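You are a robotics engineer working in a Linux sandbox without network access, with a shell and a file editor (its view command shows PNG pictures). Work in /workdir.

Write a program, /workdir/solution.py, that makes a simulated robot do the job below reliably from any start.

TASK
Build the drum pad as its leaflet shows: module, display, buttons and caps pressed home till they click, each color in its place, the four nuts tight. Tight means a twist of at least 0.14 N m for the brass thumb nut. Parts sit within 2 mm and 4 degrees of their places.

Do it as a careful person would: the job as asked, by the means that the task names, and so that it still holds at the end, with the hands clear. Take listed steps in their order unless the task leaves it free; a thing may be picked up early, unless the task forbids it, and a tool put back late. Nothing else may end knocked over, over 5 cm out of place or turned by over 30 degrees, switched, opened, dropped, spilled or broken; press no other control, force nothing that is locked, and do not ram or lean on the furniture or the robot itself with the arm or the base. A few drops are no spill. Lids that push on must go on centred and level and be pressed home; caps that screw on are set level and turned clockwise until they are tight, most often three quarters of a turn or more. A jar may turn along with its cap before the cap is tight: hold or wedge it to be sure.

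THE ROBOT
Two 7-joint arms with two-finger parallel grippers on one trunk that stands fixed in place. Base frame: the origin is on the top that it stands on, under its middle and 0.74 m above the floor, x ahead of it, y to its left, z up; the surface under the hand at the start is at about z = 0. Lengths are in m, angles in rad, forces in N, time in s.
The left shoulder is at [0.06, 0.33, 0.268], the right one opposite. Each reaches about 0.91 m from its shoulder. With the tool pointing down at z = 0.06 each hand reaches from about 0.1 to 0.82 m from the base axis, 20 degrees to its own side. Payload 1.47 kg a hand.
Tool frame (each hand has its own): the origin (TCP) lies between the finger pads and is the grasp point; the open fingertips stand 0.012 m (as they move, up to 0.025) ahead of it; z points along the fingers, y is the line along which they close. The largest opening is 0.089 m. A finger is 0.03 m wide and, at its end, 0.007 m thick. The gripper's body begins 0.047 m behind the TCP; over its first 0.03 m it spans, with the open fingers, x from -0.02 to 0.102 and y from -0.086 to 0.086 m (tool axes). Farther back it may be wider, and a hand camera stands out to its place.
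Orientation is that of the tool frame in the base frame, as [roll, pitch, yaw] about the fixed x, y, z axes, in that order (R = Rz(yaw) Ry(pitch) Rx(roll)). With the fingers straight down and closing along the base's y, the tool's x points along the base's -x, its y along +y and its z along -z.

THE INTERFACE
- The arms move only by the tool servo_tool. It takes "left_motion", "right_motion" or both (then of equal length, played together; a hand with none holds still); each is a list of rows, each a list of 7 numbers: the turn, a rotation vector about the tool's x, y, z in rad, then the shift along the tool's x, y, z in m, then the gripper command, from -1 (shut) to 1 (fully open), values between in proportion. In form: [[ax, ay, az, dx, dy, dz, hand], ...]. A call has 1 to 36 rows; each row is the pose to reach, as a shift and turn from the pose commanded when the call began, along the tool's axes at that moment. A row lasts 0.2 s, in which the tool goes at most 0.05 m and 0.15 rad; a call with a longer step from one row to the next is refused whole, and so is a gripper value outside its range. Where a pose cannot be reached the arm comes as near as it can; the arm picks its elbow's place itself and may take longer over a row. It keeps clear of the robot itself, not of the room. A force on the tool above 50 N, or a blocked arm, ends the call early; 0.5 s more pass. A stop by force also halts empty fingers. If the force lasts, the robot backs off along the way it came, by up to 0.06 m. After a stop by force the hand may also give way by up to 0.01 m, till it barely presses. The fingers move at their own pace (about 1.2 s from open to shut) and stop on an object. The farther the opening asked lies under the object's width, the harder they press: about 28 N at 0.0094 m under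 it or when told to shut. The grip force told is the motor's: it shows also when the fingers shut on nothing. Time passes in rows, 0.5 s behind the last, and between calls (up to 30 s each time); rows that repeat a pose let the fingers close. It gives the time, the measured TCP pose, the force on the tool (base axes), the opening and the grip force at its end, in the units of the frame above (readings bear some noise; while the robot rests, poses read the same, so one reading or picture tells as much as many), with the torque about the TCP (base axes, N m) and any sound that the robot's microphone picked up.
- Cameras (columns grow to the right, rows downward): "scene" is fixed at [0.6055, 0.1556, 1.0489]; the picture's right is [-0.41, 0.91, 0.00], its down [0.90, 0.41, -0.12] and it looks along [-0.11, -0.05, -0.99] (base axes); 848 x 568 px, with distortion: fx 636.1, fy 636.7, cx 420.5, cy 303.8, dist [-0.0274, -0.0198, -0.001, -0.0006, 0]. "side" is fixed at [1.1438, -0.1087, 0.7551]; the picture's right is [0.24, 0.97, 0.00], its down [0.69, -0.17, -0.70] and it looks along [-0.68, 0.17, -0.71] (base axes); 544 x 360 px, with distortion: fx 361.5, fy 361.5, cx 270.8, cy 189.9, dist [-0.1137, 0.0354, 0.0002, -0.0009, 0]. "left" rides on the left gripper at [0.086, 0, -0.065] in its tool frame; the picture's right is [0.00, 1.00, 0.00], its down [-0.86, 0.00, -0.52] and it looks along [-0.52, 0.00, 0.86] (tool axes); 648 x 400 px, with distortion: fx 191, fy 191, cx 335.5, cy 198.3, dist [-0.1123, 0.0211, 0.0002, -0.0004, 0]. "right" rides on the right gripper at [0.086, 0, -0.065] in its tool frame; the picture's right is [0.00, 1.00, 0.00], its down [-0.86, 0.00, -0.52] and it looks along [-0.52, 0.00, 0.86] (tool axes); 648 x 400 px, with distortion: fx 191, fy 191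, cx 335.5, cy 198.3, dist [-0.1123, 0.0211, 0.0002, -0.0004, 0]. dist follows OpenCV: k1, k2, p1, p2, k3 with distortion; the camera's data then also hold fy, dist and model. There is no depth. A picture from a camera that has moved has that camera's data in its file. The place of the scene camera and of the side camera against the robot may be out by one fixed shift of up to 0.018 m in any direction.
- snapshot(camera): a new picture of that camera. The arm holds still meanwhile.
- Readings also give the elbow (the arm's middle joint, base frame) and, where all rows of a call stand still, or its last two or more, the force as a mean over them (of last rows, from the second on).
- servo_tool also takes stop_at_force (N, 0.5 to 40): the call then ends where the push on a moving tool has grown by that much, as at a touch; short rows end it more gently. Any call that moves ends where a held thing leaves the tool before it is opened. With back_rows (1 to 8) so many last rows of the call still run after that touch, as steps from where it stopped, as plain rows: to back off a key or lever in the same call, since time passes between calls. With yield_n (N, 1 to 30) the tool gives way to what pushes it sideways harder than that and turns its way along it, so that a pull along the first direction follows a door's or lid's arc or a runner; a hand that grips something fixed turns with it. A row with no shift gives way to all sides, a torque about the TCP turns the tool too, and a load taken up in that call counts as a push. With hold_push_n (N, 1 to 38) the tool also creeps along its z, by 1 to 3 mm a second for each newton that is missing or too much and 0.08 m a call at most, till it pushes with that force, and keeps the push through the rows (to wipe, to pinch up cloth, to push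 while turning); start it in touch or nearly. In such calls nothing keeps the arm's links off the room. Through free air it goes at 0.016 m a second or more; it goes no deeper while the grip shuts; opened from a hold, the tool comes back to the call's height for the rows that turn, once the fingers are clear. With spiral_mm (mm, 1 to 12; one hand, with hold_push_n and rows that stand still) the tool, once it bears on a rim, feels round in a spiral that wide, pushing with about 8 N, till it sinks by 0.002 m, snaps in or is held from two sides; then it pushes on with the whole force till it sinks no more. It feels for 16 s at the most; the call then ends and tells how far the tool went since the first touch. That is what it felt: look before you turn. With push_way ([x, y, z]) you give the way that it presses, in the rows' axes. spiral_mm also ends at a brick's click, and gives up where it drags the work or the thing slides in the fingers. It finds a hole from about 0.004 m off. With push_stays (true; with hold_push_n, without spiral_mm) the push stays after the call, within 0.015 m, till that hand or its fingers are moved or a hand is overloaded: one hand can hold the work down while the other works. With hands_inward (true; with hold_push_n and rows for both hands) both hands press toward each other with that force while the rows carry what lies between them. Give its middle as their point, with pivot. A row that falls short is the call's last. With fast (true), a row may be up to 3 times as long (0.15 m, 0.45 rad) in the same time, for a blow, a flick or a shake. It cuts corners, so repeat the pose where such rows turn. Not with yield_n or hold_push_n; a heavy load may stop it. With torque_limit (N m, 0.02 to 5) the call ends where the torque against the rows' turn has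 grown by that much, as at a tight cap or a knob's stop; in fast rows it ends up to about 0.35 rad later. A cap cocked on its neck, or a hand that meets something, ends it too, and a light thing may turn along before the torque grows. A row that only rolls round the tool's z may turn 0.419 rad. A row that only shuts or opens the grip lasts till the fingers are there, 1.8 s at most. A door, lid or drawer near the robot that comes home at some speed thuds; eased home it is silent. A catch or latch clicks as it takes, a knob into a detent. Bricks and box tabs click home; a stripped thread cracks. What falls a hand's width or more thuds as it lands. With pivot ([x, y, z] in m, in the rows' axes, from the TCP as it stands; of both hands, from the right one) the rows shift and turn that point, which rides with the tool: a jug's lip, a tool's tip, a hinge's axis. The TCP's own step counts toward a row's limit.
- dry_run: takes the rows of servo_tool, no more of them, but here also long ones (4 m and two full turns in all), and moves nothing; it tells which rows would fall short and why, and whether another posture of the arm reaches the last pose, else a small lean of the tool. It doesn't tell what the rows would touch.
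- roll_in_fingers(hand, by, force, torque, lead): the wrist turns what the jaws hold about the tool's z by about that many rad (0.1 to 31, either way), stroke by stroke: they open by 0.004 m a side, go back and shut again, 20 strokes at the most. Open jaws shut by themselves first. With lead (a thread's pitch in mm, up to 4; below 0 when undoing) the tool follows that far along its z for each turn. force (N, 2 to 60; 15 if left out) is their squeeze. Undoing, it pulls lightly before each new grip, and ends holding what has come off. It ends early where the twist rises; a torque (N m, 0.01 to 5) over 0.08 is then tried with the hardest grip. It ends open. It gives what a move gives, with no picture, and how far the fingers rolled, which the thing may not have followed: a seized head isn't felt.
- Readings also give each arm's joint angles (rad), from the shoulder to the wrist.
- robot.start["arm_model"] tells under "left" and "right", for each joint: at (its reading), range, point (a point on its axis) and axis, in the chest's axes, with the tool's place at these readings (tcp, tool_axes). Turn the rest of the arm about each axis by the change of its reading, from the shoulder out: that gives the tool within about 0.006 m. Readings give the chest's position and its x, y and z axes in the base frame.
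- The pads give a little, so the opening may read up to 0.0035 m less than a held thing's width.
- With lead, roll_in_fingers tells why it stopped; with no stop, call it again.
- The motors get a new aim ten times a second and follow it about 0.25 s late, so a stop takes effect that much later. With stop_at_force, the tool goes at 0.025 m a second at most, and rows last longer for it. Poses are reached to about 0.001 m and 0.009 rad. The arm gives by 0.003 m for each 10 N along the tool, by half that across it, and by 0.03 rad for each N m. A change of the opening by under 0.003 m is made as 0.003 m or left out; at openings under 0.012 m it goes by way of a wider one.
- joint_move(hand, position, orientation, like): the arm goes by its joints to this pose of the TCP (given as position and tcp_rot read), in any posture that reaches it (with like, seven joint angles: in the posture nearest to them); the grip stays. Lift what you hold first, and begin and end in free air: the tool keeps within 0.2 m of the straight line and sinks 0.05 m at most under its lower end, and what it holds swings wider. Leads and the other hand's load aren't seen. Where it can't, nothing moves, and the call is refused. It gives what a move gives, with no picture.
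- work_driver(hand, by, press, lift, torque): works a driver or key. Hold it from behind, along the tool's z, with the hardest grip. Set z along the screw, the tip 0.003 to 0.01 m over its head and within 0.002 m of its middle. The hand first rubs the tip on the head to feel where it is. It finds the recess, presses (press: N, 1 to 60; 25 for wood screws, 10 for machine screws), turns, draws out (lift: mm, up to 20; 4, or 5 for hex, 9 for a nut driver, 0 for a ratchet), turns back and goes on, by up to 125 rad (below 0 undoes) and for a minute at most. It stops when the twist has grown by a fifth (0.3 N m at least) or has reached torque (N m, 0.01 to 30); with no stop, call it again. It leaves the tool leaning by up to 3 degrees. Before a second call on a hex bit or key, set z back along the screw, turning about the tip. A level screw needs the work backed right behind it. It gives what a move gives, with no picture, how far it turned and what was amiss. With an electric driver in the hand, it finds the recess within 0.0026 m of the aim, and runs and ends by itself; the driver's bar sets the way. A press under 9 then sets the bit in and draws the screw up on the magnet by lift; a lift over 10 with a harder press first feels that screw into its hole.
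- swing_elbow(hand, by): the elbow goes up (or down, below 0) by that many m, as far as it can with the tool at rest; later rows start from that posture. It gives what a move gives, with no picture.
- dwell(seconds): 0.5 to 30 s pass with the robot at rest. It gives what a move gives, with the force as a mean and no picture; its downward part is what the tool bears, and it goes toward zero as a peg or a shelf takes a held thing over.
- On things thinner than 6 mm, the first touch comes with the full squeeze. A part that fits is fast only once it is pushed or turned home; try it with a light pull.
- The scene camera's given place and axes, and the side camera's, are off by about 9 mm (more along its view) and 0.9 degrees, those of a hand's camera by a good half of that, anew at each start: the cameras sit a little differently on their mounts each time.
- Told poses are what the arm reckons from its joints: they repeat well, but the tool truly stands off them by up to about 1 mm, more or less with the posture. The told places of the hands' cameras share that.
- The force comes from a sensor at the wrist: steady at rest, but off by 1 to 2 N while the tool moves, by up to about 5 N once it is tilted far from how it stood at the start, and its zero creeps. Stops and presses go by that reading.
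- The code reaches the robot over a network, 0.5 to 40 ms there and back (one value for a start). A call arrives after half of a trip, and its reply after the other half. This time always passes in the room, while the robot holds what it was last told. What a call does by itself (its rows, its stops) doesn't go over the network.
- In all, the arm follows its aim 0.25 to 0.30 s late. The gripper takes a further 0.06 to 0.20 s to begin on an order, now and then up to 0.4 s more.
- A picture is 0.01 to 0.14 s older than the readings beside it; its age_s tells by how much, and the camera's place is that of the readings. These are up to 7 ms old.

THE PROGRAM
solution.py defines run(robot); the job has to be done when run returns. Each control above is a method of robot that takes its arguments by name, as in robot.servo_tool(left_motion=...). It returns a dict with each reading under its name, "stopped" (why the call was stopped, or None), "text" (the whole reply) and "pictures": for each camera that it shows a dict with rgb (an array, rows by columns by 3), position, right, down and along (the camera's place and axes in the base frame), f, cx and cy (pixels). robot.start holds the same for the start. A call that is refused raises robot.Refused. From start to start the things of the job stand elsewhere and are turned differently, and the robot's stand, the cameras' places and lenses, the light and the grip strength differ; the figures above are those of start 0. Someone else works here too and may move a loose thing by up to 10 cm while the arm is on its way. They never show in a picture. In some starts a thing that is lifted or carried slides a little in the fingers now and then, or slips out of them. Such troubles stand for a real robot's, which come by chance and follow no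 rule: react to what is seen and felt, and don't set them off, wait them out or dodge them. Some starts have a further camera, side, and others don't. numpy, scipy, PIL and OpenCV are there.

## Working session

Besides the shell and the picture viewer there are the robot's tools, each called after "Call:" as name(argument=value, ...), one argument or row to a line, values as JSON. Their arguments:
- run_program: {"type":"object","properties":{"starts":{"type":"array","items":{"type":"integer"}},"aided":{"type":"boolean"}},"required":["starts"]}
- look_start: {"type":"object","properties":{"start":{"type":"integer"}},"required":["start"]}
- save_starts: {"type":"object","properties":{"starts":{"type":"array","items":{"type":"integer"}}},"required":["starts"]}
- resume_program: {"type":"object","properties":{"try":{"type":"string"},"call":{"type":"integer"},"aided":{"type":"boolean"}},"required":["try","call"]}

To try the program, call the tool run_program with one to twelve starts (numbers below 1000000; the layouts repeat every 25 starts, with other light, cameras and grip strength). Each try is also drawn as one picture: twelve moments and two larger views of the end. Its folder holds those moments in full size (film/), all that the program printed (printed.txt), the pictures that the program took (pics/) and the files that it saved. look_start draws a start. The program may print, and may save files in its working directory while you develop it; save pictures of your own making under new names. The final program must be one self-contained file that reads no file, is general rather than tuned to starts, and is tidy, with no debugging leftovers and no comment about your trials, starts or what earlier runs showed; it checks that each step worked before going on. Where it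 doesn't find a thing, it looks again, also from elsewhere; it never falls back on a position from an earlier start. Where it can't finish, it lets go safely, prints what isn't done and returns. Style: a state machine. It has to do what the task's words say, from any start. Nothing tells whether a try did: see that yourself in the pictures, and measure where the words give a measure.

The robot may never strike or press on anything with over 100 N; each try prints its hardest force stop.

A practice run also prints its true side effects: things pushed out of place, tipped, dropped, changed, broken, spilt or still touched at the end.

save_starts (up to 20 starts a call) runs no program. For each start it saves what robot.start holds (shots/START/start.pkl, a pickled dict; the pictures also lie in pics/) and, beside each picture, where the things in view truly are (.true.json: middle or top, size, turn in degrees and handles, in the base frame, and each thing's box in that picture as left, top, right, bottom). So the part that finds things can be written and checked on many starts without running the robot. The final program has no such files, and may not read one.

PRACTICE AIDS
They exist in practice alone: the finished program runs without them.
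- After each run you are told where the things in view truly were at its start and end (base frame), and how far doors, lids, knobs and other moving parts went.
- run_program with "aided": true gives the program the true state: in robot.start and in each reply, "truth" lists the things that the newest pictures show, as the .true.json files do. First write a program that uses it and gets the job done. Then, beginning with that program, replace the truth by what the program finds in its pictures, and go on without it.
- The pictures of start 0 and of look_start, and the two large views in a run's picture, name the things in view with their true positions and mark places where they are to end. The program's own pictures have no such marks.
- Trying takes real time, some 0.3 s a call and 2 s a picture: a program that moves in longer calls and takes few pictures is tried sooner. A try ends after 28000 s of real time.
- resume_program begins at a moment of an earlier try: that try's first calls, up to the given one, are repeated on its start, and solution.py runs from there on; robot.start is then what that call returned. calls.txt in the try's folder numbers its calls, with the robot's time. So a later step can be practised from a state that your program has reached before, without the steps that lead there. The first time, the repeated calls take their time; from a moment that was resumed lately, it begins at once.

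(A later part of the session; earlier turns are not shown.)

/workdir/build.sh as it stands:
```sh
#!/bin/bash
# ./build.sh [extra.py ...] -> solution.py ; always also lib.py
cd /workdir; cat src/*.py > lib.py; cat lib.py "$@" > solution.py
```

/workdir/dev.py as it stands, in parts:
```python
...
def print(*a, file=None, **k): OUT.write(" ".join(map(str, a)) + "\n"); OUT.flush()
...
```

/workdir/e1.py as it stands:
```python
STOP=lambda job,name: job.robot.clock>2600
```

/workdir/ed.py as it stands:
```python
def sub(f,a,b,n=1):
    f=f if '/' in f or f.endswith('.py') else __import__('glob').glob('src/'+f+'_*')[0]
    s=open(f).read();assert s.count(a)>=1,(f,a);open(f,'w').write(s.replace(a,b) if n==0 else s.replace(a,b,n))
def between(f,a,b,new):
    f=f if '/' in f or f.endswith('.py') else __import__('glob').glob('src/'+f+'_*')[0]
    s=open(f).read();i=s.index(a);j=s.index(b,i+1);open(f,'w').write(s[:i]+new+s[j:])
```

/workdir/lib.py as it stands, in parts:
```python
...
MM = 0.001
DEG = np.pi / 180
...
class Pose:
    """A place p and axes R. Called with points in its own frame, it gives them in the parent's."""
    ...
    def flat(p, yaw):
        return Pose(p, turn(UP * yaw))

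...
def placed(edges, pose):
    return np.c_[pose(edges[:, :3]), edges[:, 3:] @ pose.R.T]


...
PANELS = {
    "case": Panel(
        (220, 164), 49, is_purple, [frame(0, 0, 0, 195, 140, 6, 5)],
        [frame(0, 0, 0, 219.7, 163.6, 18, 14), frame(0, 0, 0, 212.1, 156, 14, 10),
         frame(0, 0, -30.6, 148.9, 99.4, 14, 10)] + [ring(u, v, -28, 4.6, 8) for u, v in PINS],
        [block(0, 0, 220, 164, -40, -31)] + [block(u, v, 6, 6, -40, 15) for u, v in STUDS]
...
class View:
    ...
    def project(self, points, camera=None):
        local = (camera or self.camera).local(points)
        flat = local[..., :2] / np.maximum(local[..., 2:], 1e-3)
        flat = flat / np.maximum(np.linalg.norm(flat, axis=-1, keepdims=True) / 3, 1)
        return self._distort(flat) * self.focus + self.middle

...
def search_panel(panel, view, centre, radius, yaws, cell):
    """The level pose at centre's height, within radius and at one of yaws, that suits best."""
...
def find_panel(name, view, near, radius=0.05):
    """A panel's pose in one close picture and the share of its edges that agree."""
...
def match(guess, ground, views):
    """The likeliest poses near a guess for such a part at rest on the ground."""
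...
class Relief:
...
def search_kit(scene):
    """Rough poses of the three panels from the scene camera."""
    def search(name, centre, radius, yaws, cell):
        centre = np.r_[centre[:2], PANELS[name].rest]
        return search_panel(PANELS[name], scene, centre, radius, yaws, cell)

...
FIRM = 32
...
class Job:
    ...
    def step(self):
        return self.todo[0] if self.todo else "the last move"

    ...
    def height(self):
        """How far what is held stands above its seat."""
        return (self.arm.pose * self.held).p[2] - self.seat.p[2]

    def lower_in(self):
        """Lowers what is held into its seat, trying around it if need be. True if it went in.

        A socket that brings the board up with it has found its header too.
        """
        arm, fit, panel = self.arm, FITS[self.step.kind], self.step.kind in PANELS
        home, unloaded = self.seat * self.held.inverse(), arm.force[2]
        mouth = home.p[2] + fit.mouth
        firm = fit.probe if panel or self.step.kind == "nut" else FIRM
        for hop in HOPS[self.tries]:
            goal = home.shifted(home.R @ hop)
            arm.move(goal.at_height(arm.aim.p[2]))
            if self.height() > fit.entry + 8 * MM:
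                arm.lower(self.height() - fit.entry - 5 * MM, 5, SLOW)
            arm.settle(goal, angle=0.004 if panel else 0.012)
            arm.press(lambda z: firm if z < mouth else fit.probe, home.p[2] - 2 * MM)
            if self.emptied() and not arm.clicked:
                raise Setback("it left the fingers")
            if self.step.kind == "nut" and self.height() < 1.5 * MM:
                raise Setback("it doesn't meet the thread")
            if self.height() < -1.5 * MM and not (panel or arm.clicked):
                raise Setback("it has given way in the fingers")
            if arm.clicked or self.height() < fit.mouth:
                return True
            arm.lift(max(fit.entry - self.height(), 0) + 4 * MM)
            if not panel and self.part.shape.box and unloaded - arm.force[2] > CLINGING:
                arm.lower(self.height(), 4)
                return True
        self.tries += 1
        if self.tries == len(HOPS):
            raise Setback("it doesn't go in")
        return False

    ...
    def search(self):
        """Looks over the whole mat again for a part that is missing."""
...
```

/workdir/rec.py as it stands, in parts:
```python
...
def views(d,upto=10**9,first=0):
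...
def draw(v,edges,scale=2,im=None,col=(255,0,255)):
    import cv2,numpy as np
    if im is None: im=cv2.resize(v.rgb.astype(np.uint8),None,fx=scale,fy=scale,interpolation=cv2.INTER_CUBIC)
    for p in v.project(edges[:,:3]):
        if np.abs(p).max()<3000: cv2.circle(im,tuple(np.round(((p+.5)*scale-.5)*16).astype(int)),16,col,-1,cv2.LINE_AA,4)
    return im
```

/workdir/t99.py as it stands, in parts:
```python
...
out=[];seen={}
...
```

View /workdir/runs/034_start250/film.png

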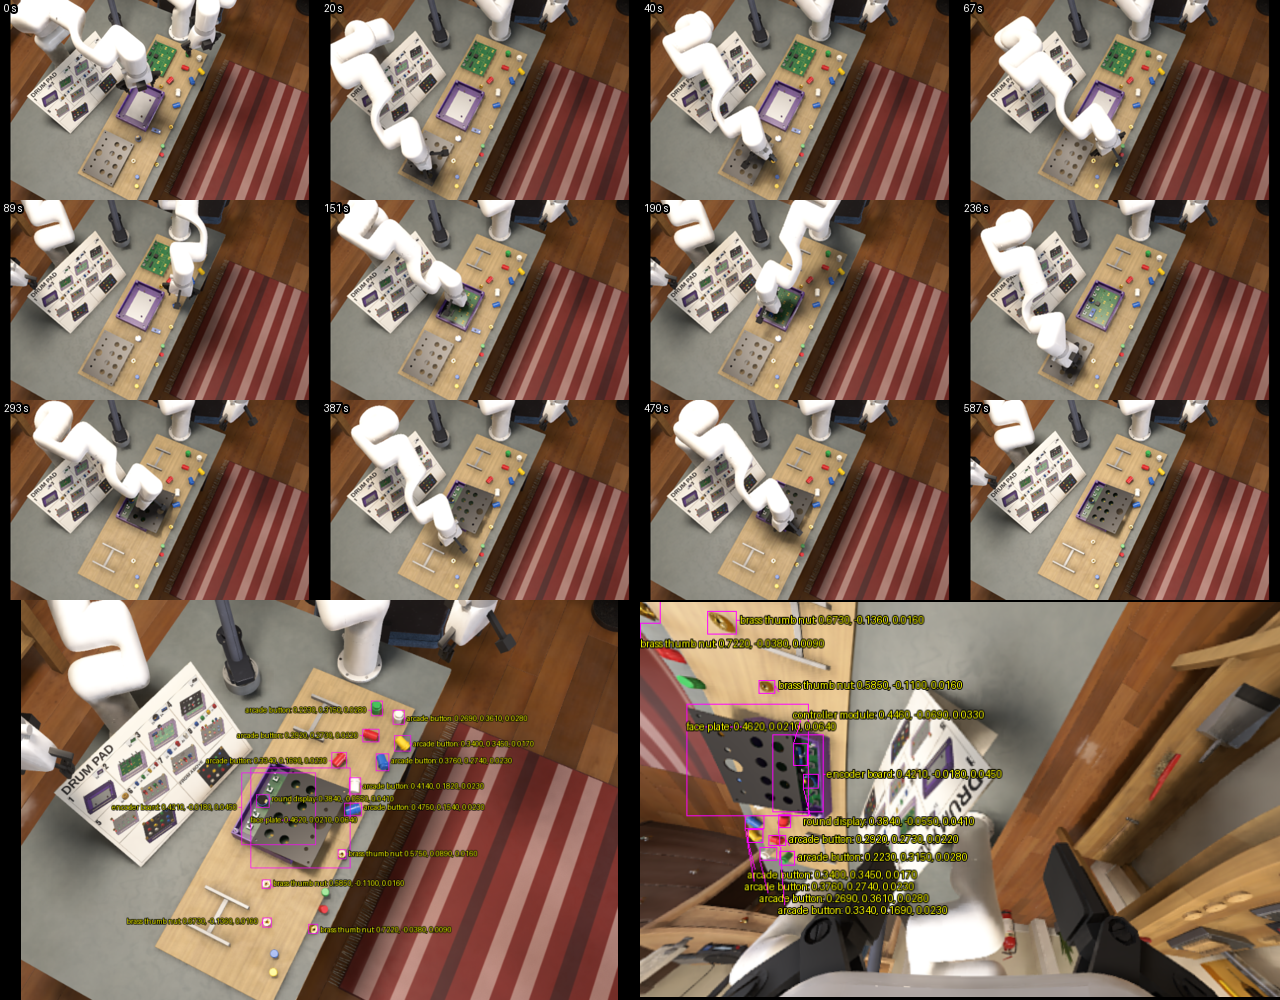

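```bash
cd /workdir; sed -n '/STATE #8[45][0-9] .* fit_part the yellow cap/,/SETBACK/p' runs/034_start219/out.txt | cut -c1-170 | head -30; echo; sed -n '/STATE #8[0-9][0-9] .* fit_part the red cap/,/STATE .* inspect the yellow/p' runs/034_start219/out.txt | cut -c1-170 | head -50
```

```text
STATE #843 1270.6 fit_part the yellow cap at (-38, 52) wall 2708
     #844 1274.7 r servo n17 [430.1 -46.7 110.5] w18.4 F [0.2, -0.5, 0.7] Tz 0.0 q3 0.202  
     #845 look right
  in_fingers [-0.5 -0. ]
  fit_edges n76 share 0.93 [0.4  0.03 0.36 0.   0.   0.06]
  held [-0.79 -0.   22.41] [-0.    0.01  0.06] 
   board ERR [ -2.09  -1.25 -20.  ] tilt 0.0/0 yaw 0.46
   plate ERR [-1.09 -1.25  2.  ] tilt 0.0/0 yaw 0.46
     #846 1275.5 r servo n1 [430.3 -46.6 110.7] w18.4 F [0.2, -0.6, 0.7] Tz 0.0 q3 0.202  
     #847 1276.5 r servo n2 [430.5 -46.5 102.3] w18.4 F [0.0, -0.4, 0.9] Tz 0.0 q3 0.201 {'stop_at_force': 5} 
     #848 1277.2 r servo n1 [430.4 -46.3 101.5] w18.4 F [0.2, -0.4, 0.6] Tz 0.01 q3 0.201  
     #849 1278.0 r servo n1 [430.4 -45.2 100.3] w18.4 F [0.2, -0.3, 0.7] Tz 0.0 q3 0.202  
     #850 1278.8 r servo n1 [431.8 -46.1  99.3] w18.4 F [0.4, -0.4, 0.7] Tz 0.0 q3 0.201  
     #851 1280.7 r servo n6 [431.8 -45.7  86.8] w18.4 F [-0.2, -0.6, 1.6] Tz 0.0 q3 0.199 {'stop_at_force': 4} {'stopped': 'stopped in row 6: F was asked; the commanded '
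     #852 1281.5 r servo n1 [431.9 -45.4  86.7] w18.4 F [-0.4, -1.7, 6.2] Tz 0.0 q3 0.199  
     #853 1282.2 r servo n1 [432.1 -45.4  86.6] w18.4 F [-3.6, -2.9, 14.2] Tz 0.0 q3 0.199  
     #854 1283.0 r servo n1 [432.2 -45.3  86.4] w18.4 F [-6.6, -5.2, 20.5] Tz 0.0 q3 0.199  
     #855 1283.8 r servo n1 [432.  -45.4  85. ] w18.4 F [-4.8, -3.8, 23.4] Tz 0.0 q3 0.199  
     #856 1284.5 r servo n1 [432.  -44.7  82.8] w18.7 F [-2.4, -2.0, 22.9] Tz 0.0 q3 0.199  
     #857 1285.3 r servo n1 [431.5 -44.9  83.1] w18.7 F [0.4, -0.9, 3.3] Tz 0.0 q3 0.201  
  pressed calls 7 over floor -0.5 False
  height -2.5 clicked False xy [1.53 0.58]
SETBACK the yellow cap at (-38, 52) it has given way in the fingers

STATE #817 1241.9 fit_part the red cap at (-72, 52) wall 2647
     #818 1244.7 r servo n11 [430.4 -81.  110.4] w18.7 F [0.2, -0.2, 0.8] Tz 0.01 q3 -0.016  
     #819 look right
  in_fingers [0.2 0. ]
  fit_edges n79 share 0.96 [ 0.07  0.43  0.14  0.    0.   -0.02]
  held [ 0.44 -0.01 22.42] [ 0.    0.   -0.02] 
   board ERR [ -1.41  -0.02 -20.  ] tilt 0.0/0 yaw 0.39
   plate ERR [-1.41 -1.02  2.  ] tilt 0.0/0 yaw 0.39
     #820 1245.6 r servo n1 [430.3 -80.8 110.3] w18.7 F [0.1, -0.1, 0.7] Tz 0.01 q3 -0.016  
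     #821 1246.6 r servo n2 [430.3 -80.9 102.3] w18.7 F [0.0, -0.5, 0.7] Tz 0.0 q3 -0.016 {'stop_at_force': 5} 
     #822 1247.3 r servo n1 [429.  -80.9 102.3] w18.7 F [0.0, -0.5, 0.8] Tz 0.0 q3 -0.014  
     #823 1248.1 r servo n1 [429.9 -80.8 100.9] w18.7 F [0.1, -0.3, 0.6] Tz 0.01 q3 -0.014  
     #824 1249.4 r servo n6 [430.2 -80.4  95.9] w18.7 F [0.1, -0.6, 0.7] Tz 0.0 q3 -0.014 {'stop_at_force': 4} {'stopped': 'stopped in row 4: F was asked; the commanded '
     #825 1250.2 r servo n1 [430.2 -80.6  92.5] w18.7 F [-0.2, -0.6, 0.5] Tz 0.0 q3 -0.014  
     #826 1250.9 r servo n1 [430.2 -80.4  89.1] w18.7 F [0.2, -0.6, 0.9] Tz 0.0 q3 -0.012  
     #827 1251.7 r servo n1 [430.3 -80.3  86.8] w18.7 F [0.5, -0.3, 3.1] Tz 0.0 q3 -0.012  
     #828 1252.4 r servo n1 [430.8 -80.1  86.4] w18.7 F [-2.7, -3.0, 11.6] Tz 0.01 q3 -0.012  
     #829 1253.2 r servo n1 [430.8 -80.1  86.3] w18.7 F [-4.1, -3.2, 17.1] Tz 0.0 q3 -0.012  
     #830 1253.9 r servo n1 [430.9 -80.1  86.2] w18.7 F [-4.7, -4.5, 22.2] Tz 0.01 q3 -0.012  
     #831 1254.7 r servo n1 [431.2 -80.   85.2] w18.7 F [-4.8, -3.9, 25.7] Tz 0.0 q3 -0.01  
     #832 1255.5 r servo n1 [430.9 -79.9  83.8] w18.7 F [-4.2, -4.0, 25.9] Tz 0.01 q3 -0.01  {'heard': 'snap'}
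     #833 1256.2 r servo n1 [430.8 -80.1  83.9] w18.7 F [0.0, -0.7, 1.7] Tz 0.0 q3 -0.009  
  pressed calls 10 over floor 0.3 True
  height -1.7 clicked True xy [1.45 0.74]
     #834 1257.4 r servo n1 [430.7 -80.1  83.8] w26.3 F [0.1, -0.4, 0.7] Tz 0.01 q3 -0.009  
STATE #834 1257.4 press the red cap at (-72, 52) wall 2692
     #835 1258.3 r servo n2 [430.9 -80.5 118.6] w26.3 F [0.3, -0.5, 0.7] Tz 0.0 q3 -0.005  
STATE #835 1258.3 inspect the yellow cap at (-38, 52) wall 2693
```

```bash
cd /workdir && cat > t107.py <<'E'
import glob,re,collections
# height after lower_in, clicked, by kind and run
for run in ('019','021','028','030','034'):
    R=collections.defaultdict(list)
    for d in sorted(glob.glob('runs/%s_start*'%run)):
        kind=None
        for l in open(d+'/out.txt'):
            if l.startswith('STATE'):
                m=re.search(r'(cap|button|nut|module|display|plate|board)',l);kind=m and m[1]
            m=re.match(r'  height (\S+) clicked (\w+)',l)
            if m:R[kind,m[2]].append(float(m[1]))
    import numpy as np
    for k in sorted(R):
        if k[0] in('cap','button','display','module'):print(run,k,len(R[k]),np.percentile(R[k],[0,10,50,90,100]).round(1))
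E
python3 t107.py
```

```text
019 ('button', 'True') 80 [-1.2 -0.7 -0.2  0.   2.5]
019 ('cap', 'False') 7 [-3.9 -3.5 -3.  -2.1 -1.8]
019 ('cap', 'True') 33 [-3.  -2.5 -0.4  0.3  0.8]
019 ('display', 'False') 6 [ 0.8  5.6 10.9 11.4 11.8]
019 ('display', 'True') 9 [-0.8 -0.7 -0.6  1.   6.4]
019 ('module', 'False') 1 [6.8 6.8 6.8 6.8 6.8]
019 ('module', 'True') 9 [-0.7 -0.1  0.3  0.7  0.7]
021 ('button', 'False') 4 [0.6 0.7 0.8 1.  1. ]
021 ('button', 'True') 76 [-1.3 -0.6 -0.3  0.   3.8]
021 ('cap', 'False') 11 [-3.2 -3.1 -2.5 -2.  -2. ]
021 ('cap', 'True') 29 [-3.3 -3.1 -0.4 -0.1  0.1]
021 ('display', 'False') 1 [0.5 0.5 0.5 0.5 0.5]
021 ('display', 'True') 9 [-1.  -0.9 -0.6 -0.4  0. ]
021 ('module', 'True') 10 [-0.3 -0.2  0.3  1.1  1.5]
028 ('button', 'False') 2 [0.7 0.7 0.8 1.  1. ]
028 ('button', 'True') 62 [-1.1 -0.6 -0.3  0.   0.8]
028 ('cap', 'False') 8 [-3.8 -3.8 -3.  -2.1 -1.8]
028 ('cap', 'True') 24 [-3.8 -2.9 -0.2  0.1  0.5]
028 ('display', 'False') 1 [0.6 0.6 0.6 0.6 0.6]
028 ('display', 'True') 9 [-1.  -0.9 -0.4 -0.   0.2]
028 ('module', 'True') 10 [-0.2  0.1  0.2  1.5  2.1]
030 ('button', 'False') 3 [0.7 0.7 0.7 0.9 0.9]
030 ('button', 'True') 61 [-1.  -0.6 -0.3  0.   3. ]
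030 ('cap', 'False') 7 [-3.5 -3.3 -2.4 -2.2 -2.2]
030 ('cap', 'True') 25 [-4.1 -2.  -0.2  0.   0.3]
030 ('display', 'False') 4 [-2.5 -1.6  6.2 11.8 11.8]
030 ('display', 'True') 7 [-0.9 -0.8 -0.5 -0.2 -0.2]
030 ('module', 'False') 4 [ 4.5  6.9 12.6 13.4 13.7]
030 ('module', 'True') 8 [-0.2 -0.1  0.4  2.   3.2]
034 ('button', 'False') 1 [0.8 0.8 0.8 0.8 0.8]
034 ('button', 'True') 71 [-1.7 -0.5 -0.2  0.   0.4]
034 ('cap', 'False') 68 [-4.2 -3.3 -2.7 -2.1 -1.8]
034 ('cap', 'True') 25 [-4.9 -3.3 -1.3 -0.1  0.2]
034 ('display', 'True') 10 [-0.8 -0.7 -0.6  0.4  6. ]
034 ('module', 'True') 10 [0.  0.1 0.2 1.6 1.8]
```

```bash
cd /workdir && cat > p1.py <<'E'
from ed import *
sub('h','''        firm = fit.probe if panel or self.step.kind == "nut" else FIRM
''','''        firm = fit.probe if panel or self.step.kind == "nut" else FIRM
        socket = self.step.kind in ("module", "display")
''')
sub('h','''            if self.height() < -1.5 * MM and not (panel or arm.clicked):''','''            if socket and self.height() < -1.5 * MM and not arm.clicked:''')
sub('h','''            if not panel and self.part.shape.box and unloaded''','''            if socket and unloaded''')
E
python3 p1.py; grep -vE " look " runs/034_start250/out.txt | sed -n '1,100p' | grep -E "STATE|fit_edges|SETB|parts" | cut -c1-150; sed -n '/STATE #1[0-9][0-9] .* take_panel the plate/,/STATE #2[89][0-9] .* inspect/p' runs/034_start250/out.txt | grep -E "STATE|fit_edges|SETB|held|height|pressed" | cut -c1-150
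```

```text
STATE #0 0.0 survey the board wall 0
  fit_edges n80 share 0.68 [-1.13  2.06  0.    0.   -0.    1.08]
  fit_edges n212 share 0.61 [ 1.14 -0.17  3.97 -0.2   0.2   0.89]
  fit_edges n212 share 0.49 [ 1.64 -0.74  0.47  1.85  2.4   0.71]
  fit_edges n212 share 0.65 [-0.88  1.84 -1.83 -0.14  0.03  0.91]
  fit_edges n212 share 0.32 [-1.14 -0.3   1.39 -0.21 -0.35  0.76]
  fit_edges n212 share 0.55 [-2.09  1.47 -2.85  0.21 -2.84  0.75]
  fit_edges n212 share 0.54 [ 1.2   2.02  2.07 -1.37  1.   -0.78]
  fit_edges n212 share 0.45 [ 2.36  1.11  4.15 -0.22  2.41  0.21]
  fit_edges n212 share 0.62 [-0.34  0.36 -1.36  0.7  -0.72  0.76]
  fit_edges n212 share 0.31 [-0.6   0.35  2.35 -1.54 -1.26 -0.12]
  fit_edges n212 share 0.45 [-0.33 -2.05 -2.68  2.84 -1.9  -0.5 ]
  fit_edges n184 share 0.87 [-0.34  0.38  3.85  0.35 -0.96  1.16]
  fit_edges n184 share 0.75 [-0.59  1.79  2.67 -1.19 -0.13 -0.73]
  fit_edges n184 share 0.59 [ 0.69 -0.33  4.26  0.5   1.46 -0.78]
  fit_edges n184 share 0.86 [-0.38  1.02 -2.45 -0.29  0.01  0.74]
SETBACK the board the right camera's pictures don't agree
STATE #22 29.0 recover the board wall 40
STATE #25 34.5 survey the board wall 46
  fit_edges n80 share 0.68 [-1.09  2.15  0.    0.   -0.    1.08]
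  fit_edges n212 share 0.65 [ 1.08  0.    3.95 -0.4   0.44  0.73]
  fit_edges n212 share 0.48 [ 2.33  0.1   5.19 -1.5   3.83 -0.58]
  fit_edges n212 share 0.65 [-0.9  -0.02 -1.64 -0.09  0.07  0.69]
  fit_edges n212 share 0.32 [ 0.42  0.34  3.38 -2.44  1.68 -0.08]
  fit_edges n212 share 0.41 [-1.77  1.03 -1.55  0.16 -3.3   0.19]
  fit_edges n212 share 0.61 [ 1.14  2.29  3.09 -0.61  0.25  0.88]
  fit_edges n212 share 0.43 [ 2.32  1.2   4.14 -0.4   2.35  0.33]
  fit_edges n212 share 0.45 [-0.06 -1.29 -2.23 -0.04 -0.05 -0.41]
  fit_edges n212 share 0.28 [-0.22 -0.43  1.24 -0.09  0.11 -1.06]
  fit_edges n212 share 0.35 [-0.92 -1.87 -2.82  1.51  0.73 -0.67]
  fit_edges n184 share 0.90 [ 0.1   0.74  3.82  0.12 -0.33  0.95]
  fit_edges n184 share 0.85 [ 1.34 -0.89  3.85 -0.15 -0.13  0.8 ]
SETBACK the board the right camera's pictures don't agree
STATE #40 51.2 recover the board wall 73
STATE #43 56.0 survey the board wall 77
  fit_edges n80 share 0.69 [-1.09  2.16  0.    0.   -0.    1.1 ]
  fit_edges n212 share 0.66 [ 3.    0.19  3.85 -0.2   0.24 -0.67]
  fit_edges n212 share 0.46 [ 2.04 -1.07  1.42  1.97  2.23  0.27]
  fit_edges n212 share 0.66 [-0.89  0.16 -1.85 -0.08  0.05  0.76]
  fit_edges n212 share 0.30 [ 0.24 -0.08  2.16 -2.95 -0.31  0.06]
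  fit_edges n212 share 0.52 [-2.67  0.33 -3.88  1.09 -3.24 -0.6 ]
  fit_edges n212 share 0.57 [ 1.24  2.02  2.91 -0.9   0.35  0.65]
  fit_edges n212 share 0.42 [2.34 0.71 3.32 1.   2.84 0.02]
  fit_edges n212 share 0.46 [-0.17 -1.2  -1.98 -0.08 -0.34 -0.33]
  fit_edges n212 share 0.30 [ 1.64  0.42  2.36  0.59  1.34 -0.82]
  fit_edges n212 share 0.44 [ 0.18 -1.68 -1.54  3.56 -1.2  -0.72]
  fit_edges n184 share 0.89 [-0.06  0.49  3.67 -0.06 -0.27  0.95]
  fit_edges n184 share 0.77 [-0.66  1.97  2.68 -1.23 -0.11 -0.73]
  fit_edges n184 share 0.39 [ 1.42 -1.11 -0.29  0.35  3.6   0.72]
  fit_edges n184 share 0.83 [-0.55 -0.95 -2.32 -0.11 -0.07  0.81]
  fit_edges n170 share 0.96 [-2.7  -0.1  -3.98  0.09 -0.64  0.07]
  fit_edges n170 share 0.97 [ 2.28  1.98 -3.95 -0.38  0.35  0.04]
  fit_edges n184 share 0.93 [-0.25  0.5  -3.81 -0.14 -0.62  0.17]
STATE #159 224.6 take_panel the plate wall 547
  fit_edges n292 share 0.80 [-0.76  0.35  0.13  0.18 -0.32  0.26]
  fit_edges n212 share 0.68 [ 0.16 -0.23  0.62 -0.    0.    0.03]
STATE #169 240.8 fit_panel the plate wall 565
  fit_edges n212 share 0.64 [ 0.36  0.26  0.79  0.11  0.04 -0.33]
  fit_edges n212 share 0.67 [-2.12 -1.27  0.79  0.12  0.03 -0.22]
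  fit_edges n212 share 0.65 [ 0.31 -2.68  0.78  0.13 -0.01 -0.33]
  fit_edges n212 share 0.63 [ 2.94 -1.27  0.75  0.16 -0.01 -0.34]
  fit_edges n212 share 0.67 [ 2.87  1.7   0.73  0.18 -0.04 -0.36]
  fit_edges n212 share 0.66 [ 0.32  3.19  0.71  0.21 -0.05 -0.36]
  fit_edges n212 share 0.63 [-2.27  1.73  0.72  0.19 -0.05 -0.36]
  held [-0.66  0.05 24.2 ] [ 0.01 -0.28  0.36] 
  pressed calls 5 over floor 7.9 False
  pressed calls 4 over floor 8.0 False
  pressed calls 6 over floor 7.8 False
  pressed calls 5 over floor 7.6 False
  pressed calls 5 over floor 7.7 False
  pressed calls 4 over floor 7.9 False
  pressed calls 5 over floor 7.9 False
  height 22.1 clicked False xy [-4.98 -0.78]
STATE #235 303.6 fit_panel the plate wall 748
  fit_edges n212 share 0.34 [-0.19 -0.41  0.16  0.86 -0.74 -0.25]
  fit_edges n212 share 0.34 [-0.25 -0.53 -0.12  1.16 -0.71 -0.13]
  fit_edges n212 share 0.31 [ 0.46 -1.19  0.52  1.3  -0.7   0.23]
  fit_edges n212 share 0.28 [ 0.45 -1.45 -0.77  1.19 -0.12 -0.26]
  fit_edges n212 share 0.35 [ 1.59  1.13  0.38  0.09 -0.74  0.48]
  fit_edges n212 share 0.31 [-0.47  2.37  0.1   1.04 -0.81 -0.31]
  fit_edges n212 share 0.36 [-0.69  2.28  0.32  0.7  -0.76 -0.17]
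SETBACK the plate it doesn't show as it should in the fingers
STATE #237 304.6 recover the plate wall 751
STATE #239 306.6 put_back the plate wall 754
STATE #244 318.2 take_panel the plate wall 776
  fit_edges n292 share 0.76 [ 0.14  0.18  0.16  0.14 -0.29 -0.08]
  fit_edges n212 share 0.67 [-0.74 -1.28  0.57 -0.    0.    0.28]
STATE #251 331.0 fit_panel the plate wall 791
  fit_edges n212 share 0.66 [ 0.61  0.31  0.39  0.45 -0.3   0.08]
  fit_edges n212 share 0.39 [ 0.6  -0.59  0.71  1.09 -0.28  0.71]
  fit_edges n212 share 0.66 [ 0.64 -2.64  0.43  0.43 -0.28  0.08]
  fit_edges n212 share 0.67 [ 3.21 -1.18  0.4   0.45 -0.29  0.08]
  fit_edges n212 share 0.69 [ 3.2   1.82  0.39  0.45 -0.31  0.09]
  fit_edges n212 share 0.67 [ 0.6   3.32  0.4   0.44 -0.3   0.08]
  fit_edges n212 share 0.67 [-1.99  1.82  0.39  0.45 -0.3   0.08]
  held [-0.2   0.2  24.32] [-0.31  0.01 -0.08] 
  pressed calls 5 over floor 7.7 False
  pressed calls 5 over floor 7.8 False
  pressed calls 5 over floor 7.4 False
  height 5.4 clicked False xy [-2.7   2.07]
STATE #285 365.8 inspect the brass nut at (-100, -72) wall 885
```

```bash
cd /workdir && cat src/c_view.py
```

```text
# ------------------------------------------------------------------------------------------------
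# Pictures
# ------------------------------------------------------------------------------------------------

class View:
    """A picture with its camera. A hand camera's place follows from the tool's and its mount."""

    def __init__(self, picture, arm=None):
        self.rgb = np.asarray(picture["rgb"], np.float32)
        self.focus = np.array([picture["f"], picture.get("fy", picture["f"])])
        self.middle = np.array([picture["cx"], picture["cy"]])
        self.lens = np.array(picture.get("dist", np.zeros(5)), float)
        self.told = Pose(picture["position"],
                         np.stack([picture[k] for k in ("right", "down", "along")], 1))
        self.arm, self.reading = arm, arm.reading if arm else None
        self.boxes = hand_boxes(arm.opening)[:7] if arm else []
        self.tints = self.shade = self.fields = None
        self.mask_hand()

    def mask_hand(self):
        clear = np.ones(self.rgb.shape[:2], np.uint8)
        for low, high in self.boxes:
            corners = self.project(self.tool(box_points(low, high, 0.02)))
            cv2.fillConvexPoly(clear, cv2.convexHull(corners.astype(np.int32)), 0)
        self.clear = cv2.erode(clear, np.ones((5, 5)), borderValue=0)

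    @property
    def tool(self):
        return self.reading.shifted(self.arm.bias)

    def in_tool_frame(self):
        view = copy.copy(self)
        view.reading = Pose(-self.arm.bias)
        return view

    def hide(self, points):
        """Leaves out what these points cover."""
        pixels = self.project(points).astype(np.int32)
        cv2.fillConvexPoly(self.clear, cv2.convexHull(pixels), 0)
        self.clear = cv2.erode(self.clear, np.ones((3, 3)))

    @property
    def camera(self):
        return self.tool * self.arm.mount if self.arm else self.told

    def project(self, points, camera=None):
        local = (camera or self.camera).local(points)
        flat = local[..., :2] / np.maximum(local[..., 2:], 1e-3)
        flat = flat / np.maximum(np.linalg.norm(flat, axis=-1, keepdims=True) / 3, 1)
        return self._distort(flat) * self.focus + self.middle

    def _distort(self, flat):
        k1, k2, p1, p2, k3 = self.lens
        x, y = flat[..., 0], flat[..., 1]
        r2 = x * x + y * y
        gain = 1 + r2 * (k1 + r2 * (k2 + r2 * k3))
        return np.stack([x * gain + 2 * p1 * x * y + p2 * (r2 + 2 * x * x),
                         y * gain + 2 * p2 * x * y + p1 * (r2 + 2 * y * y)], -1)

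    def sample(self, pixels, layer=None):
        """Values of the picture, or of a layer of its size, at pixels of any shape."""
        layer = self.rgb if layer is None else layer
        flat = np.asarray(pixels, np.float32).reshape(-1, 2)
        padded = np.resize(flat, (len(flat) // 512 + 1, 512, 2))
        values = cv2.remap(layer, padded, None, cv2.INTER_LINEAR)
        values = values.reshape(-1, *layer.shape[2:])[:len(flat)]
        return values.reshape(np.shape(pixels)[:-1] + layer.shape[2:])

    def tint(self, pixels, colour):
        """How much these pixels have that colour, from 0 to 1."""
        return self.sample(pixels, self.tints[colour]) / np.float32(255)

    def sees(self, points):
        """Whether points lie in the useful part of the picture and not behind the hand."""
        ahead = unit(self.camera.local(points))[..., 2] > 0.52
        return ahead & (self.sample(self.project(points), self.clear) > 0)

    def trace(self, edges, reach, masked=True):
        """For edge samples, the nearby picture edge: its pixel, the normal, whether it's found."""
        points = edges[:, :3]
        pixels = self.project(points)
        along = unit(self.project(points + edges[:, 3:] * 1e-4) - pixels)
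        normal = along[:, ::-1] * [1, -1]
        steps = np.arange(-reach - 1, reach + 1.01, 0.5)
        comb = pixels[:, None] + steps[:, None] * normal[:, None]
        profile = sum(self.sample(comb + k * along[:, None]) for k in (-1, 0, 1)) / 3
        slope = np.linalg.norm(profile[:, 2:] - profile[:, :-2], axis=2)
        steps = steps[2:-2]
        before, here, after = slope[:, :-2], slope[:, 1:-1], slope[:, 2:]
        merit = here * (here >= before) * (here >= after) * np.exp(-0.5 * (steps / reach) ** 2)
        best = (np.arange(len(points)), merit.argmax(1))
        bend = np.minimum(before[best] - 2 * here[best] + after[best], -1e-3)
        offset = steps[best[1]] + np.clip(0.25 * (before[best] - after[best]) / bend, -0.5, 0.5)
        found = (merit[best] > 3.5) & (self.sees(points) | (not masked))
        return pixels + offset[:, None] * normal, normal, found


def ground_grid(centre, half, cell, z):
    """Points of a level square grid; x grows with the columns and y with the rows."""
    ticks = np.arange(-int(half / cell), int(half / cell) + 1) * cell
    x, y = np.meshgrid(centre[0] + ticks, centre[1] + ticks)
    return np.stack([x, y, np.full_like(x, z)], -1)


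def edge_field(view, grid):
    """Edges of the picture laid onto a grid, as cosine and sine of twice their direction."""
    top = view.sample(view.project(grid))
    top = np.log(cv2.GaussianBlur(top, (0, 0), 0.7) + 25)
    dx, dy = (cv2.Sobel(top, -1, *order, scale=1 / 8) for order in ((1, 0), (0, 1)))
    field = np.stack([(dy * dy - dx * dx).sum(2), -2 * (dx * dy).sum(2)], -1)
    field /= np.linalg.norm(field, axis=2, keepdims=True) + 0.05 ** 2
    seen = cv2.erode(view.sees(grid).astype(np.uint8), np.ones((3, 3)))
    return cv2.GaussianBlur(field * seen[..., None], (0, 0), 0.7)


def search_panel(panel, view, centre, radius, yaws, cell):
    """The level pose at centre's height, within radius and at one of yaws, that suits best."""
    margin = int(np.hypot(*panel.size) / 2 / cell) + 2
    half = (int(radius / cell) + margin + 0.5) * cell
    layers = [(edge_field(view, ground_grid(centre, half, cell, centre[2] + z)),
               panel.edges[np.isclose(panel.edges[:, 2], z)]) for z in np.unique(panel.edges[:, 2])]
    grid = ground_grid(centre, half, cell, centre[2])
    tint = np.where(view.sees(grid), panel.tint(view.sample(view.project(grid))), 0.3)
    size = len(grid) - 2 * margin

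    def gathered(layer, points, pose):
        cells = np.round(pose(points)[:, :2] / cell).astype(int) + margin
        return (layer[row:row + size, column:column + size] for column, row in cells)

    best, best_score = None, -np.inf
    for yaw in yaws:
        pose = Pose.flat((0, 0, 0), yaw)
        score = 0
        for field, edges in layers:
            double = 2 * (np.arctan2(edges[:, 4], edges[:, 3]) + yaw)
            ways = np.c_[np.cos(double), np.sin(double)].astype(np.float32)
            for patch, way in zip(gathered(field, edges[:, :3], pose), ways):
                score = score + patch[..., 0] * way[0] + patch[..., 1] * way[1]
        share = sum(gathered(tint, panel.face, pose)) / len(panel.face)
        score = score / len(panel.edges) * (0.2 + share)
        row, column = np.unravel_index(score.argmax(), score.shape)
        if score[row, column] > best_score:
            best, best_score = Pose.flat(grid[row + margin, column + margin], yaw), score.max()
    return best


def edge_misfit(view, points, traced, camera=None):
    pixels, normal, found = traced
    return ((view.project(points, camera) - pixels) * normal).sum(1)[found]


LEVEL = np.array([0.02, 0.02, 1e-5, 1e-5, 1e-5, 0.2])
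LIFTED = np.array([0.02, 0.02, 0.005, 1e-5, 1e-5, 0.2])
LOOSE = np.array([0.02, 0.02, 0.005, 0.05, 0.05, 0.2])
ADRIFT = np.array([0.03, 0.03, 0.02, 0.2, 0.2, 0.2])


def fit_edges(edges, pose, views, freedom=LEVEL, reaches=(4, 2.5, 1.5, 1.5)):
    """Fits a pose to the pictures' edges. Gives it and the share of seen edges that agree."""
    start = pose
    for reach in reaches:
        traced = [view.trace(placed(edges, pose), reach) for view in views]
        moved = start.step_to(pose)

        def residuals(step):
            points = pose.nudged(step)(edges[:, :3])
            return np.concatenate([edge_misfit(v, points, t) for v, t in zip(views, traced)])

        step = least_squares(residuals, 6, lambda s: (moved + s) / freedom, 0.2 + reach / 5, 3)
        agree = (np.abs(residuals(step)) < 0.8).sum()
        pose = pose.nudged(step)
    seen = sum(view.sees(pose(edges[:, :3])).sum() for view in views)
    return pose, agree / max(seen, 0.25 * len(edges))


def find_panel(name, view, near, radius=0.05):
    """A panel's pose in one close picture and the share of its edges that agree."""
    panel, fits = PANELS[name], []
    yaws = near.yaw + np.arange(-6, 7, 1.5) * DEG
    for rise in (0, -6 * MM, 6 * MM, -12 * MM, 12 * MM):
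        rough = search_panel(panel, view, near.p + UP * rise, radius, yaws, 2 * MM)
        fits.append(fit_edges(panel.edges, rough, [view], LOOSE, (5, 3, 2, 1.5)))
        if fits[-1][1] > 0.8:
            break
    return max(fits, key=lambda fit: fit[1])


def find_held_panel(name, view, near):
    """The pose of a panel that hangs in the fingers, and the share of its edges that agree."""
    fits = []
    for shift in around(3, 6):
        fits.append(fit_edges(PANELS[name].edges, near.shifted(shift), [view], LOOSE,
                              (8, 5, 3, 2, 1.5, 1.2)))
        if fits[-1][1] > 0.8:
            break
    return max(fits, key=lambda fit: fit[1])


def find_fallen_panel(name, views, near):
    """The pose of a panel that may lie askew, and the share of its edges that agree."""
    panel, fits = PANELS[name], []
    yaws = near.yaw + np.add.outer([0, 180], np.arange(-12, 13, 2)) * DEG
    starts = [search_panel(panel, views[0], near.at_height(z).p, 0.04, way, 2.5 * MM)
              for z in (0.02, 0.04, 0.06) for way in yaws]
    for tilt in np.vstack([around(170, 6), around(400, 8)[1:]]):
        fits += [fit_edges(panel.edges, start.nudged(np.r_[0, 0, 0, tilt]), views, ADRIFT,
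                           (12, 8, 5, 3, 2, 1.2)) for start in starts]
        if max(share for _, share in fits) > 0.8:
            break
    return max(fits, key=lambda fit: fit[1])


def adjust(arm, panels, traces, tips, noise):
    """One fit of mount, arm height and panels to traced edges. Gives the panels and the misfit."""
    off = np.r_[MOUNT.step_to(arm.mount), arm.bias[2]]

    def unpack(x):
        return arm.mount.nudged(x[:6]), UP * x[6], {
            name: panels[name].nudged(np.r_[step[:2], 0, 0, 0, step[2]])
            for name, step in zip(panels, x[7:].reshape(-1, 3))}

    def residuals(x):
        mount, rise, poses = unpack(x)
        points = {name: pose(PANELS[name].edges[:, :3]) - rise for name, pose in poses.items()}
        return np.concatenate(
            [edge_misfit(v, points[name], t, v.tool * mount) for v, name, t in traces]
            + [edge_misfit(v, v.tool(FINGERTIPS[:, :3]), t, v.tool * mount) for v, t in tips])

    x = least_squares(residuals, 7 + 3 * len(panels), lambda x: (off + x[:7]) / MOUNT_SPREAD, noise)
    misfit = np.percentile(np.abs(residuals(x)), 75)
    arm.mount, rise, panels = unpack(x)
    arm.bias = arm.bias + rise
    return panels, misfit


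def calibrate(arm, views, shown, panels):
    """Calibrates a hand's camera on its views, of which each shows the named panel well or None."""
    traces, arm.mount, arm.bias = [], MOUNT, np.zeros(3)
    for view, name in zip(views, shown):
        pose, share = find_panel(name, view, panels[name]) if name else (None, 0)
        if share > 0.65:
            traces.append((view, name, view.trace(placed(PANELS[name].edges, pose), 1.5)))
    if len(traces) < 2:
        return panels, np.inf
    panels, misfit = adjust(arm, {name: panels[name] for _, name, _ in traces}, traces, [], 5)
    for reach in (3, 2, 1.5):
        for view in views:
            view.mask_hand()
        traces = [(view, name, view.trace(placed(PANELS[name].edges, pose), reach))
                  for view in views for name, pose in panels.items()]
        tips = [(view, view.trace(placed(FINGERTIPS, view.tool), reach, False)) for view in views]
        panels, misfit = adjust(arm, panels, [t for t in traces if t[2][2].sum() > 20], tips,
                                0.2 + reach / 5)
    return panels, misfit
```

```bash
cd /workdir && ./build.sh dev.py e1.py && cat > t108.py <<'E'
from t76 import *
import glob,time
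def scored(panel,view,centre,radius,yaws,cell):
    return search_panel(panel,view,centre,radius,yaws,cell)
arms,V,r=rec.views('runs/034_start250',12)
sc=[v for v in V if v.name=='scene'][0]
rough=search_kit(sc);print({k:(p.p.round(3),round(p.yaw/DEG)) for k,p in rough.items()})
im=rec.draw(sc,placed(PANELS['plate'].edges,rough['plate']),3)
x,y=(sc.project(rough['plate'].p)*3).astype(int);a=im[max(y-300,0):y+300,max(x-300,0):x+300]
own=[v for v in V if v.name=='right'][:2]
b=cv2.resize(own[0].rgb.astype(np.uint8),None,fx=a.shape[0]/400,fy=a.shape[0]/400)
cv2.imwrite('v/a.png',np.hstack([a,b[:a.shape[0]]])[...,::-1])
for v in own:
    for flip in (0,np.pi):
        t=time.time();p,s=find_panel('plate',v,Pose.flat(rough['plate'].p,rough['plate'].yaw+flip),.08);print(flip,p.p.round(3),round(p.yaw/DEG),round(s,2),round(time.time()-t,1))
E
OMP_NUM_THREADS=1 python3 t108.py; grep -B14 -m1 "don't agree" runs/034_start223/out.txt | cut -c1-120
```

```text
{'case': (array([ 0.426, -0.016,  0.049]), 136), 'board': (array([0.198, 0.155, 0.025]), 136), 'plate': (array([ 0.66 , -0.199,  0.027]), -44)}
0 [ 0.661 -0.203  0.031] -45 0.65 0.3
3.141592653589793 [ 0.62  -0.244  0.032] 135 0.92 0.1
0 [ 0.66  -0.203  0.032] -45 0.62 0.3
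3.141592653589793 [ 0.619 -0.244  0.031] 135 0.91 0.1
     #10 17.0 r servo n3 [ 608.5 -336.9  144.6] w88.8 F [-0.2, 0.1, -0.3] Tz -0.01 q3 -0.066  
     #11 look right
     #12 18.5 r servo n3 [ 616.2 -196.3  145.1] w88.8 F [-0.1, -0.3, 0.2] Tz 0.0 q3 0.042  
     #13 look right
     #14 19.9 r servo n4 [ 464.5 -212.2  135.5] w88.8 F [0.0, 0.0, -0.5] Tz 0.0 q3 0.148  
     #15 look right
     #16 22.1 r servo n7 [ 437.4 -142.7  134.9] w88.8 F [-0.2, -0.4, 0.1] Tz -0.01 q3 0.267  
     #17 look right
  fit_edges n212 share 0.92 [-0.84 -1.67  5.07  0.25 -0.22 -0.72]
  fit_edges n212 share 0.92 [-0.09 -0.63  4.81  0.09  0.04 -0.73]
  fit_edges n184 share 0.98 [-0.1   2.33  4.2  -0.06 -0.08  0.2 ]
  fit_edges n184 share 0.72 [ 2.07  0.88  2.67 -0.71  2.37 -0.16]
  fit_edges n184 share 0.45 [-1.07  0.06  1.21 -0.38 -0.86  0.34]
  fit_edges n184 share 0.91 [ 0.22  1.45 -1.6   0.19 -0.06  0.05]
SETBACK the board the right camera's pictures don't agree
```

View /workdir/v/a.png

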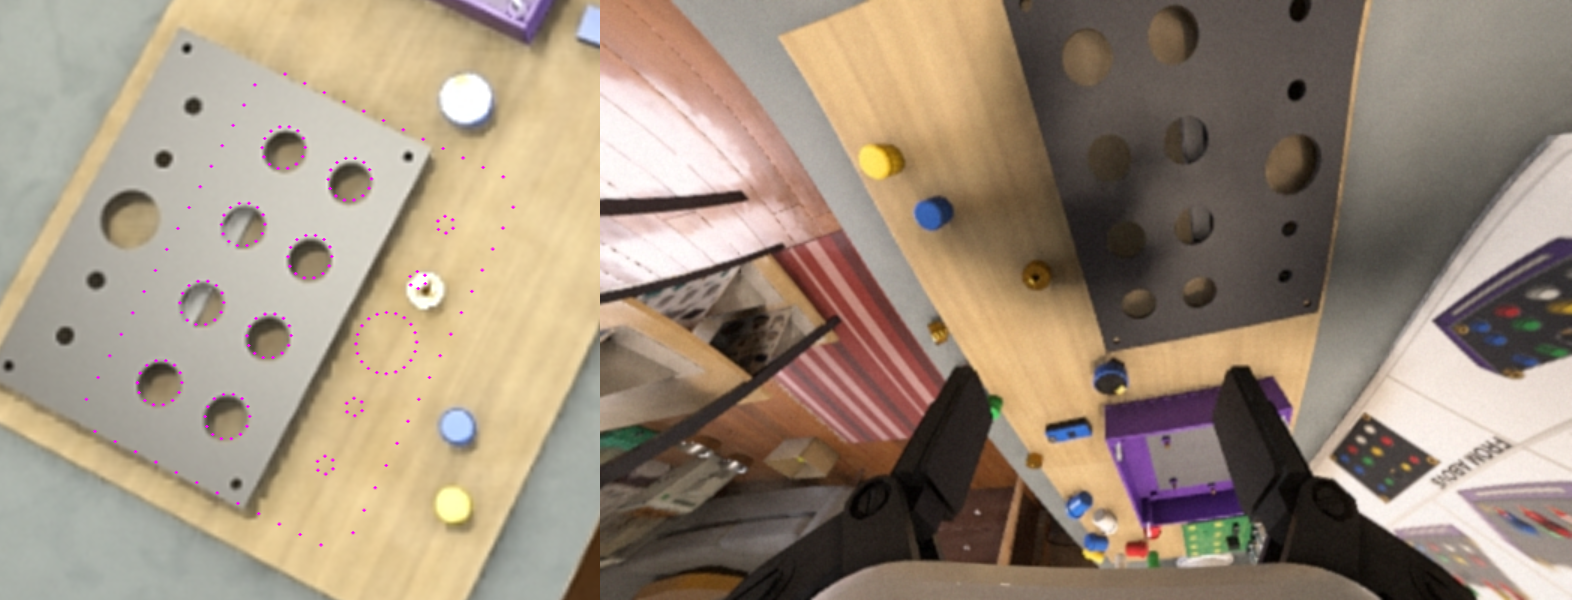

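Call:
save_starts(
  starts=[300,302,309,312,325,327,334,337,350,352,359,362,301,303,304,305,306,307,308,310],
)

```text
shots/300: start.pkl, pics/000_scene.true.json, pics/000_right.true.json, pics/000_left.true.json, pics/000_side.true.json
shots/302: start.pkl, pics/000_scene.true.json, pics/000_right.true.json, pics/000_left.true.json, pics/000_side.true.json
shots/309: start.pkl, pics/000_scene.true.json, pics/000_right.true.json, pics/000_left.true.json, pics/000_side.true.json
shots/312: start.pkl, pics/000_scene.true.json, pics/000_right.true.json, pics/000_left.true.json, pics/000_side.true.json
shots/325: start.pkl, pics/000_scene.true.json, pics/000_right.true.json, pics/000_left.true.json, pics/000_side.true.json
shots/327: start.pkl, pics/000_scene.true.json, pics/000_right.true.json, pics/000_left.true.json, pics/000_side.true.json
shots/334: start.pkl, pics/000_scene.true.json, pics/000_right.true.json, pics/000_left.true.json, pics/000_side.true.json
shots/337: start.pkl, pics/000_scene.true.json, pics/000_right.true.json, pics/000_left.true.json, pics/000_side.true.json
shots/350: start.pkl, pics/000_scene.true.json, pics/000_right.true.json, pics/000_left.true.json, pics/000_side.true.json
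shots/352: start.pkl, pics/000_scene.true.json, pics/000_right.true.json, pics/000_left.true.json, pics/000_side.true.json
shots/359: start.pkl, pics/000_scene.true.json, pics/000_right.true.json, pics/000_left.true.json, pics/000_side.true.json
shots/362: start.pkl, pics/000_scene.true.json, pics/000_right.true.json, pics/000_left.true.json, pics/000_side.true.json
shots/301: start.pkl, pics/000_scene.true.json, pics/000_right.true.json, pics/000_left.true.json, pics/000_side.true.json
shots/303: start.pkl, pics/000_scene.true.json, pics/000_right.true.json, pics/000_left.true.json, pics/000_side.true.json
shots/304: start.pkl, pics/000_scene.true.json, pics/000_right.true.json, pics/000_left.true.json, pics/000_side.true.json
shots/305: start.pkl, pics/000_scene.true.json, pics/000_right.true.json, pics/000_left.true.json, pics/000_side.true.json
shots/306: start.pkl, pics/000_scene.true.json, pics/000_right.true.json, pics/000_left.true.json, pics/000_side.true.json
shots/307: start.pkl, pics/000_scene.true.json, pics/000_right.true.json, pics/000_left.true.json, pics/000_side.true.json
shots/308: start.pkl, pics/000_scene.true.json, pics/000_right.true.json, pics/000_left.true.json, pics/000_side.true.json
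shots/310: start.pkl, pics/000_scene.true.json, pics/000_right.true.json, pics/000_left.true.json, pics/000_side.true.json
```

```bash
cd /workdir && ls shots | tr '\n' ' '; ls -d runs/*_start* | wc -l; ls runs/*/rec.pkl | wc -l; ls runs/027_start110/pics | head -4; cat runs/027_start110/pics/$(ls runs/027_start110/pics | grep scene.json | head -1) | head -c 600; cat truth.py | head -30
```

```text
0 1 10 11 12 13 14 15 16 17 18 19 2 20 21 22 23 24 3 300 301 302 303 304 305 306 307 308 309 310 312 325 327 334 337 350 352 359 362 4 5 6 7 8 9 166
137
000_left.json
000_left.png
000_right.json
000_right.png
{"position": [0.8709, 0.0056, 1.0442], "right": [0.1409, 0.99, 0.0], "down": [0.9584, -0.1364, -0.2506], "along": [-0.2481, 0.0353, -0.9681], "f": 670.9, "cx": 420.5, "cy": 303.8, "fy": 671.4, "dist": [-0.0274, -0.0198, -0.001, -0.0006, 0], "model": "radial", "age_s": 0.036}import json,glob,pickle,numpy as np
def things(s):
    out=[]
    for f in sorted(glob.glob(f'shots/{s}/pics/*.true.json')):
        for t in json.load(open(f))['things']:
            if not any(t['name']==o['name'] and t['centre']==o['centre'] for o in out): out.append(t)
    return out
```

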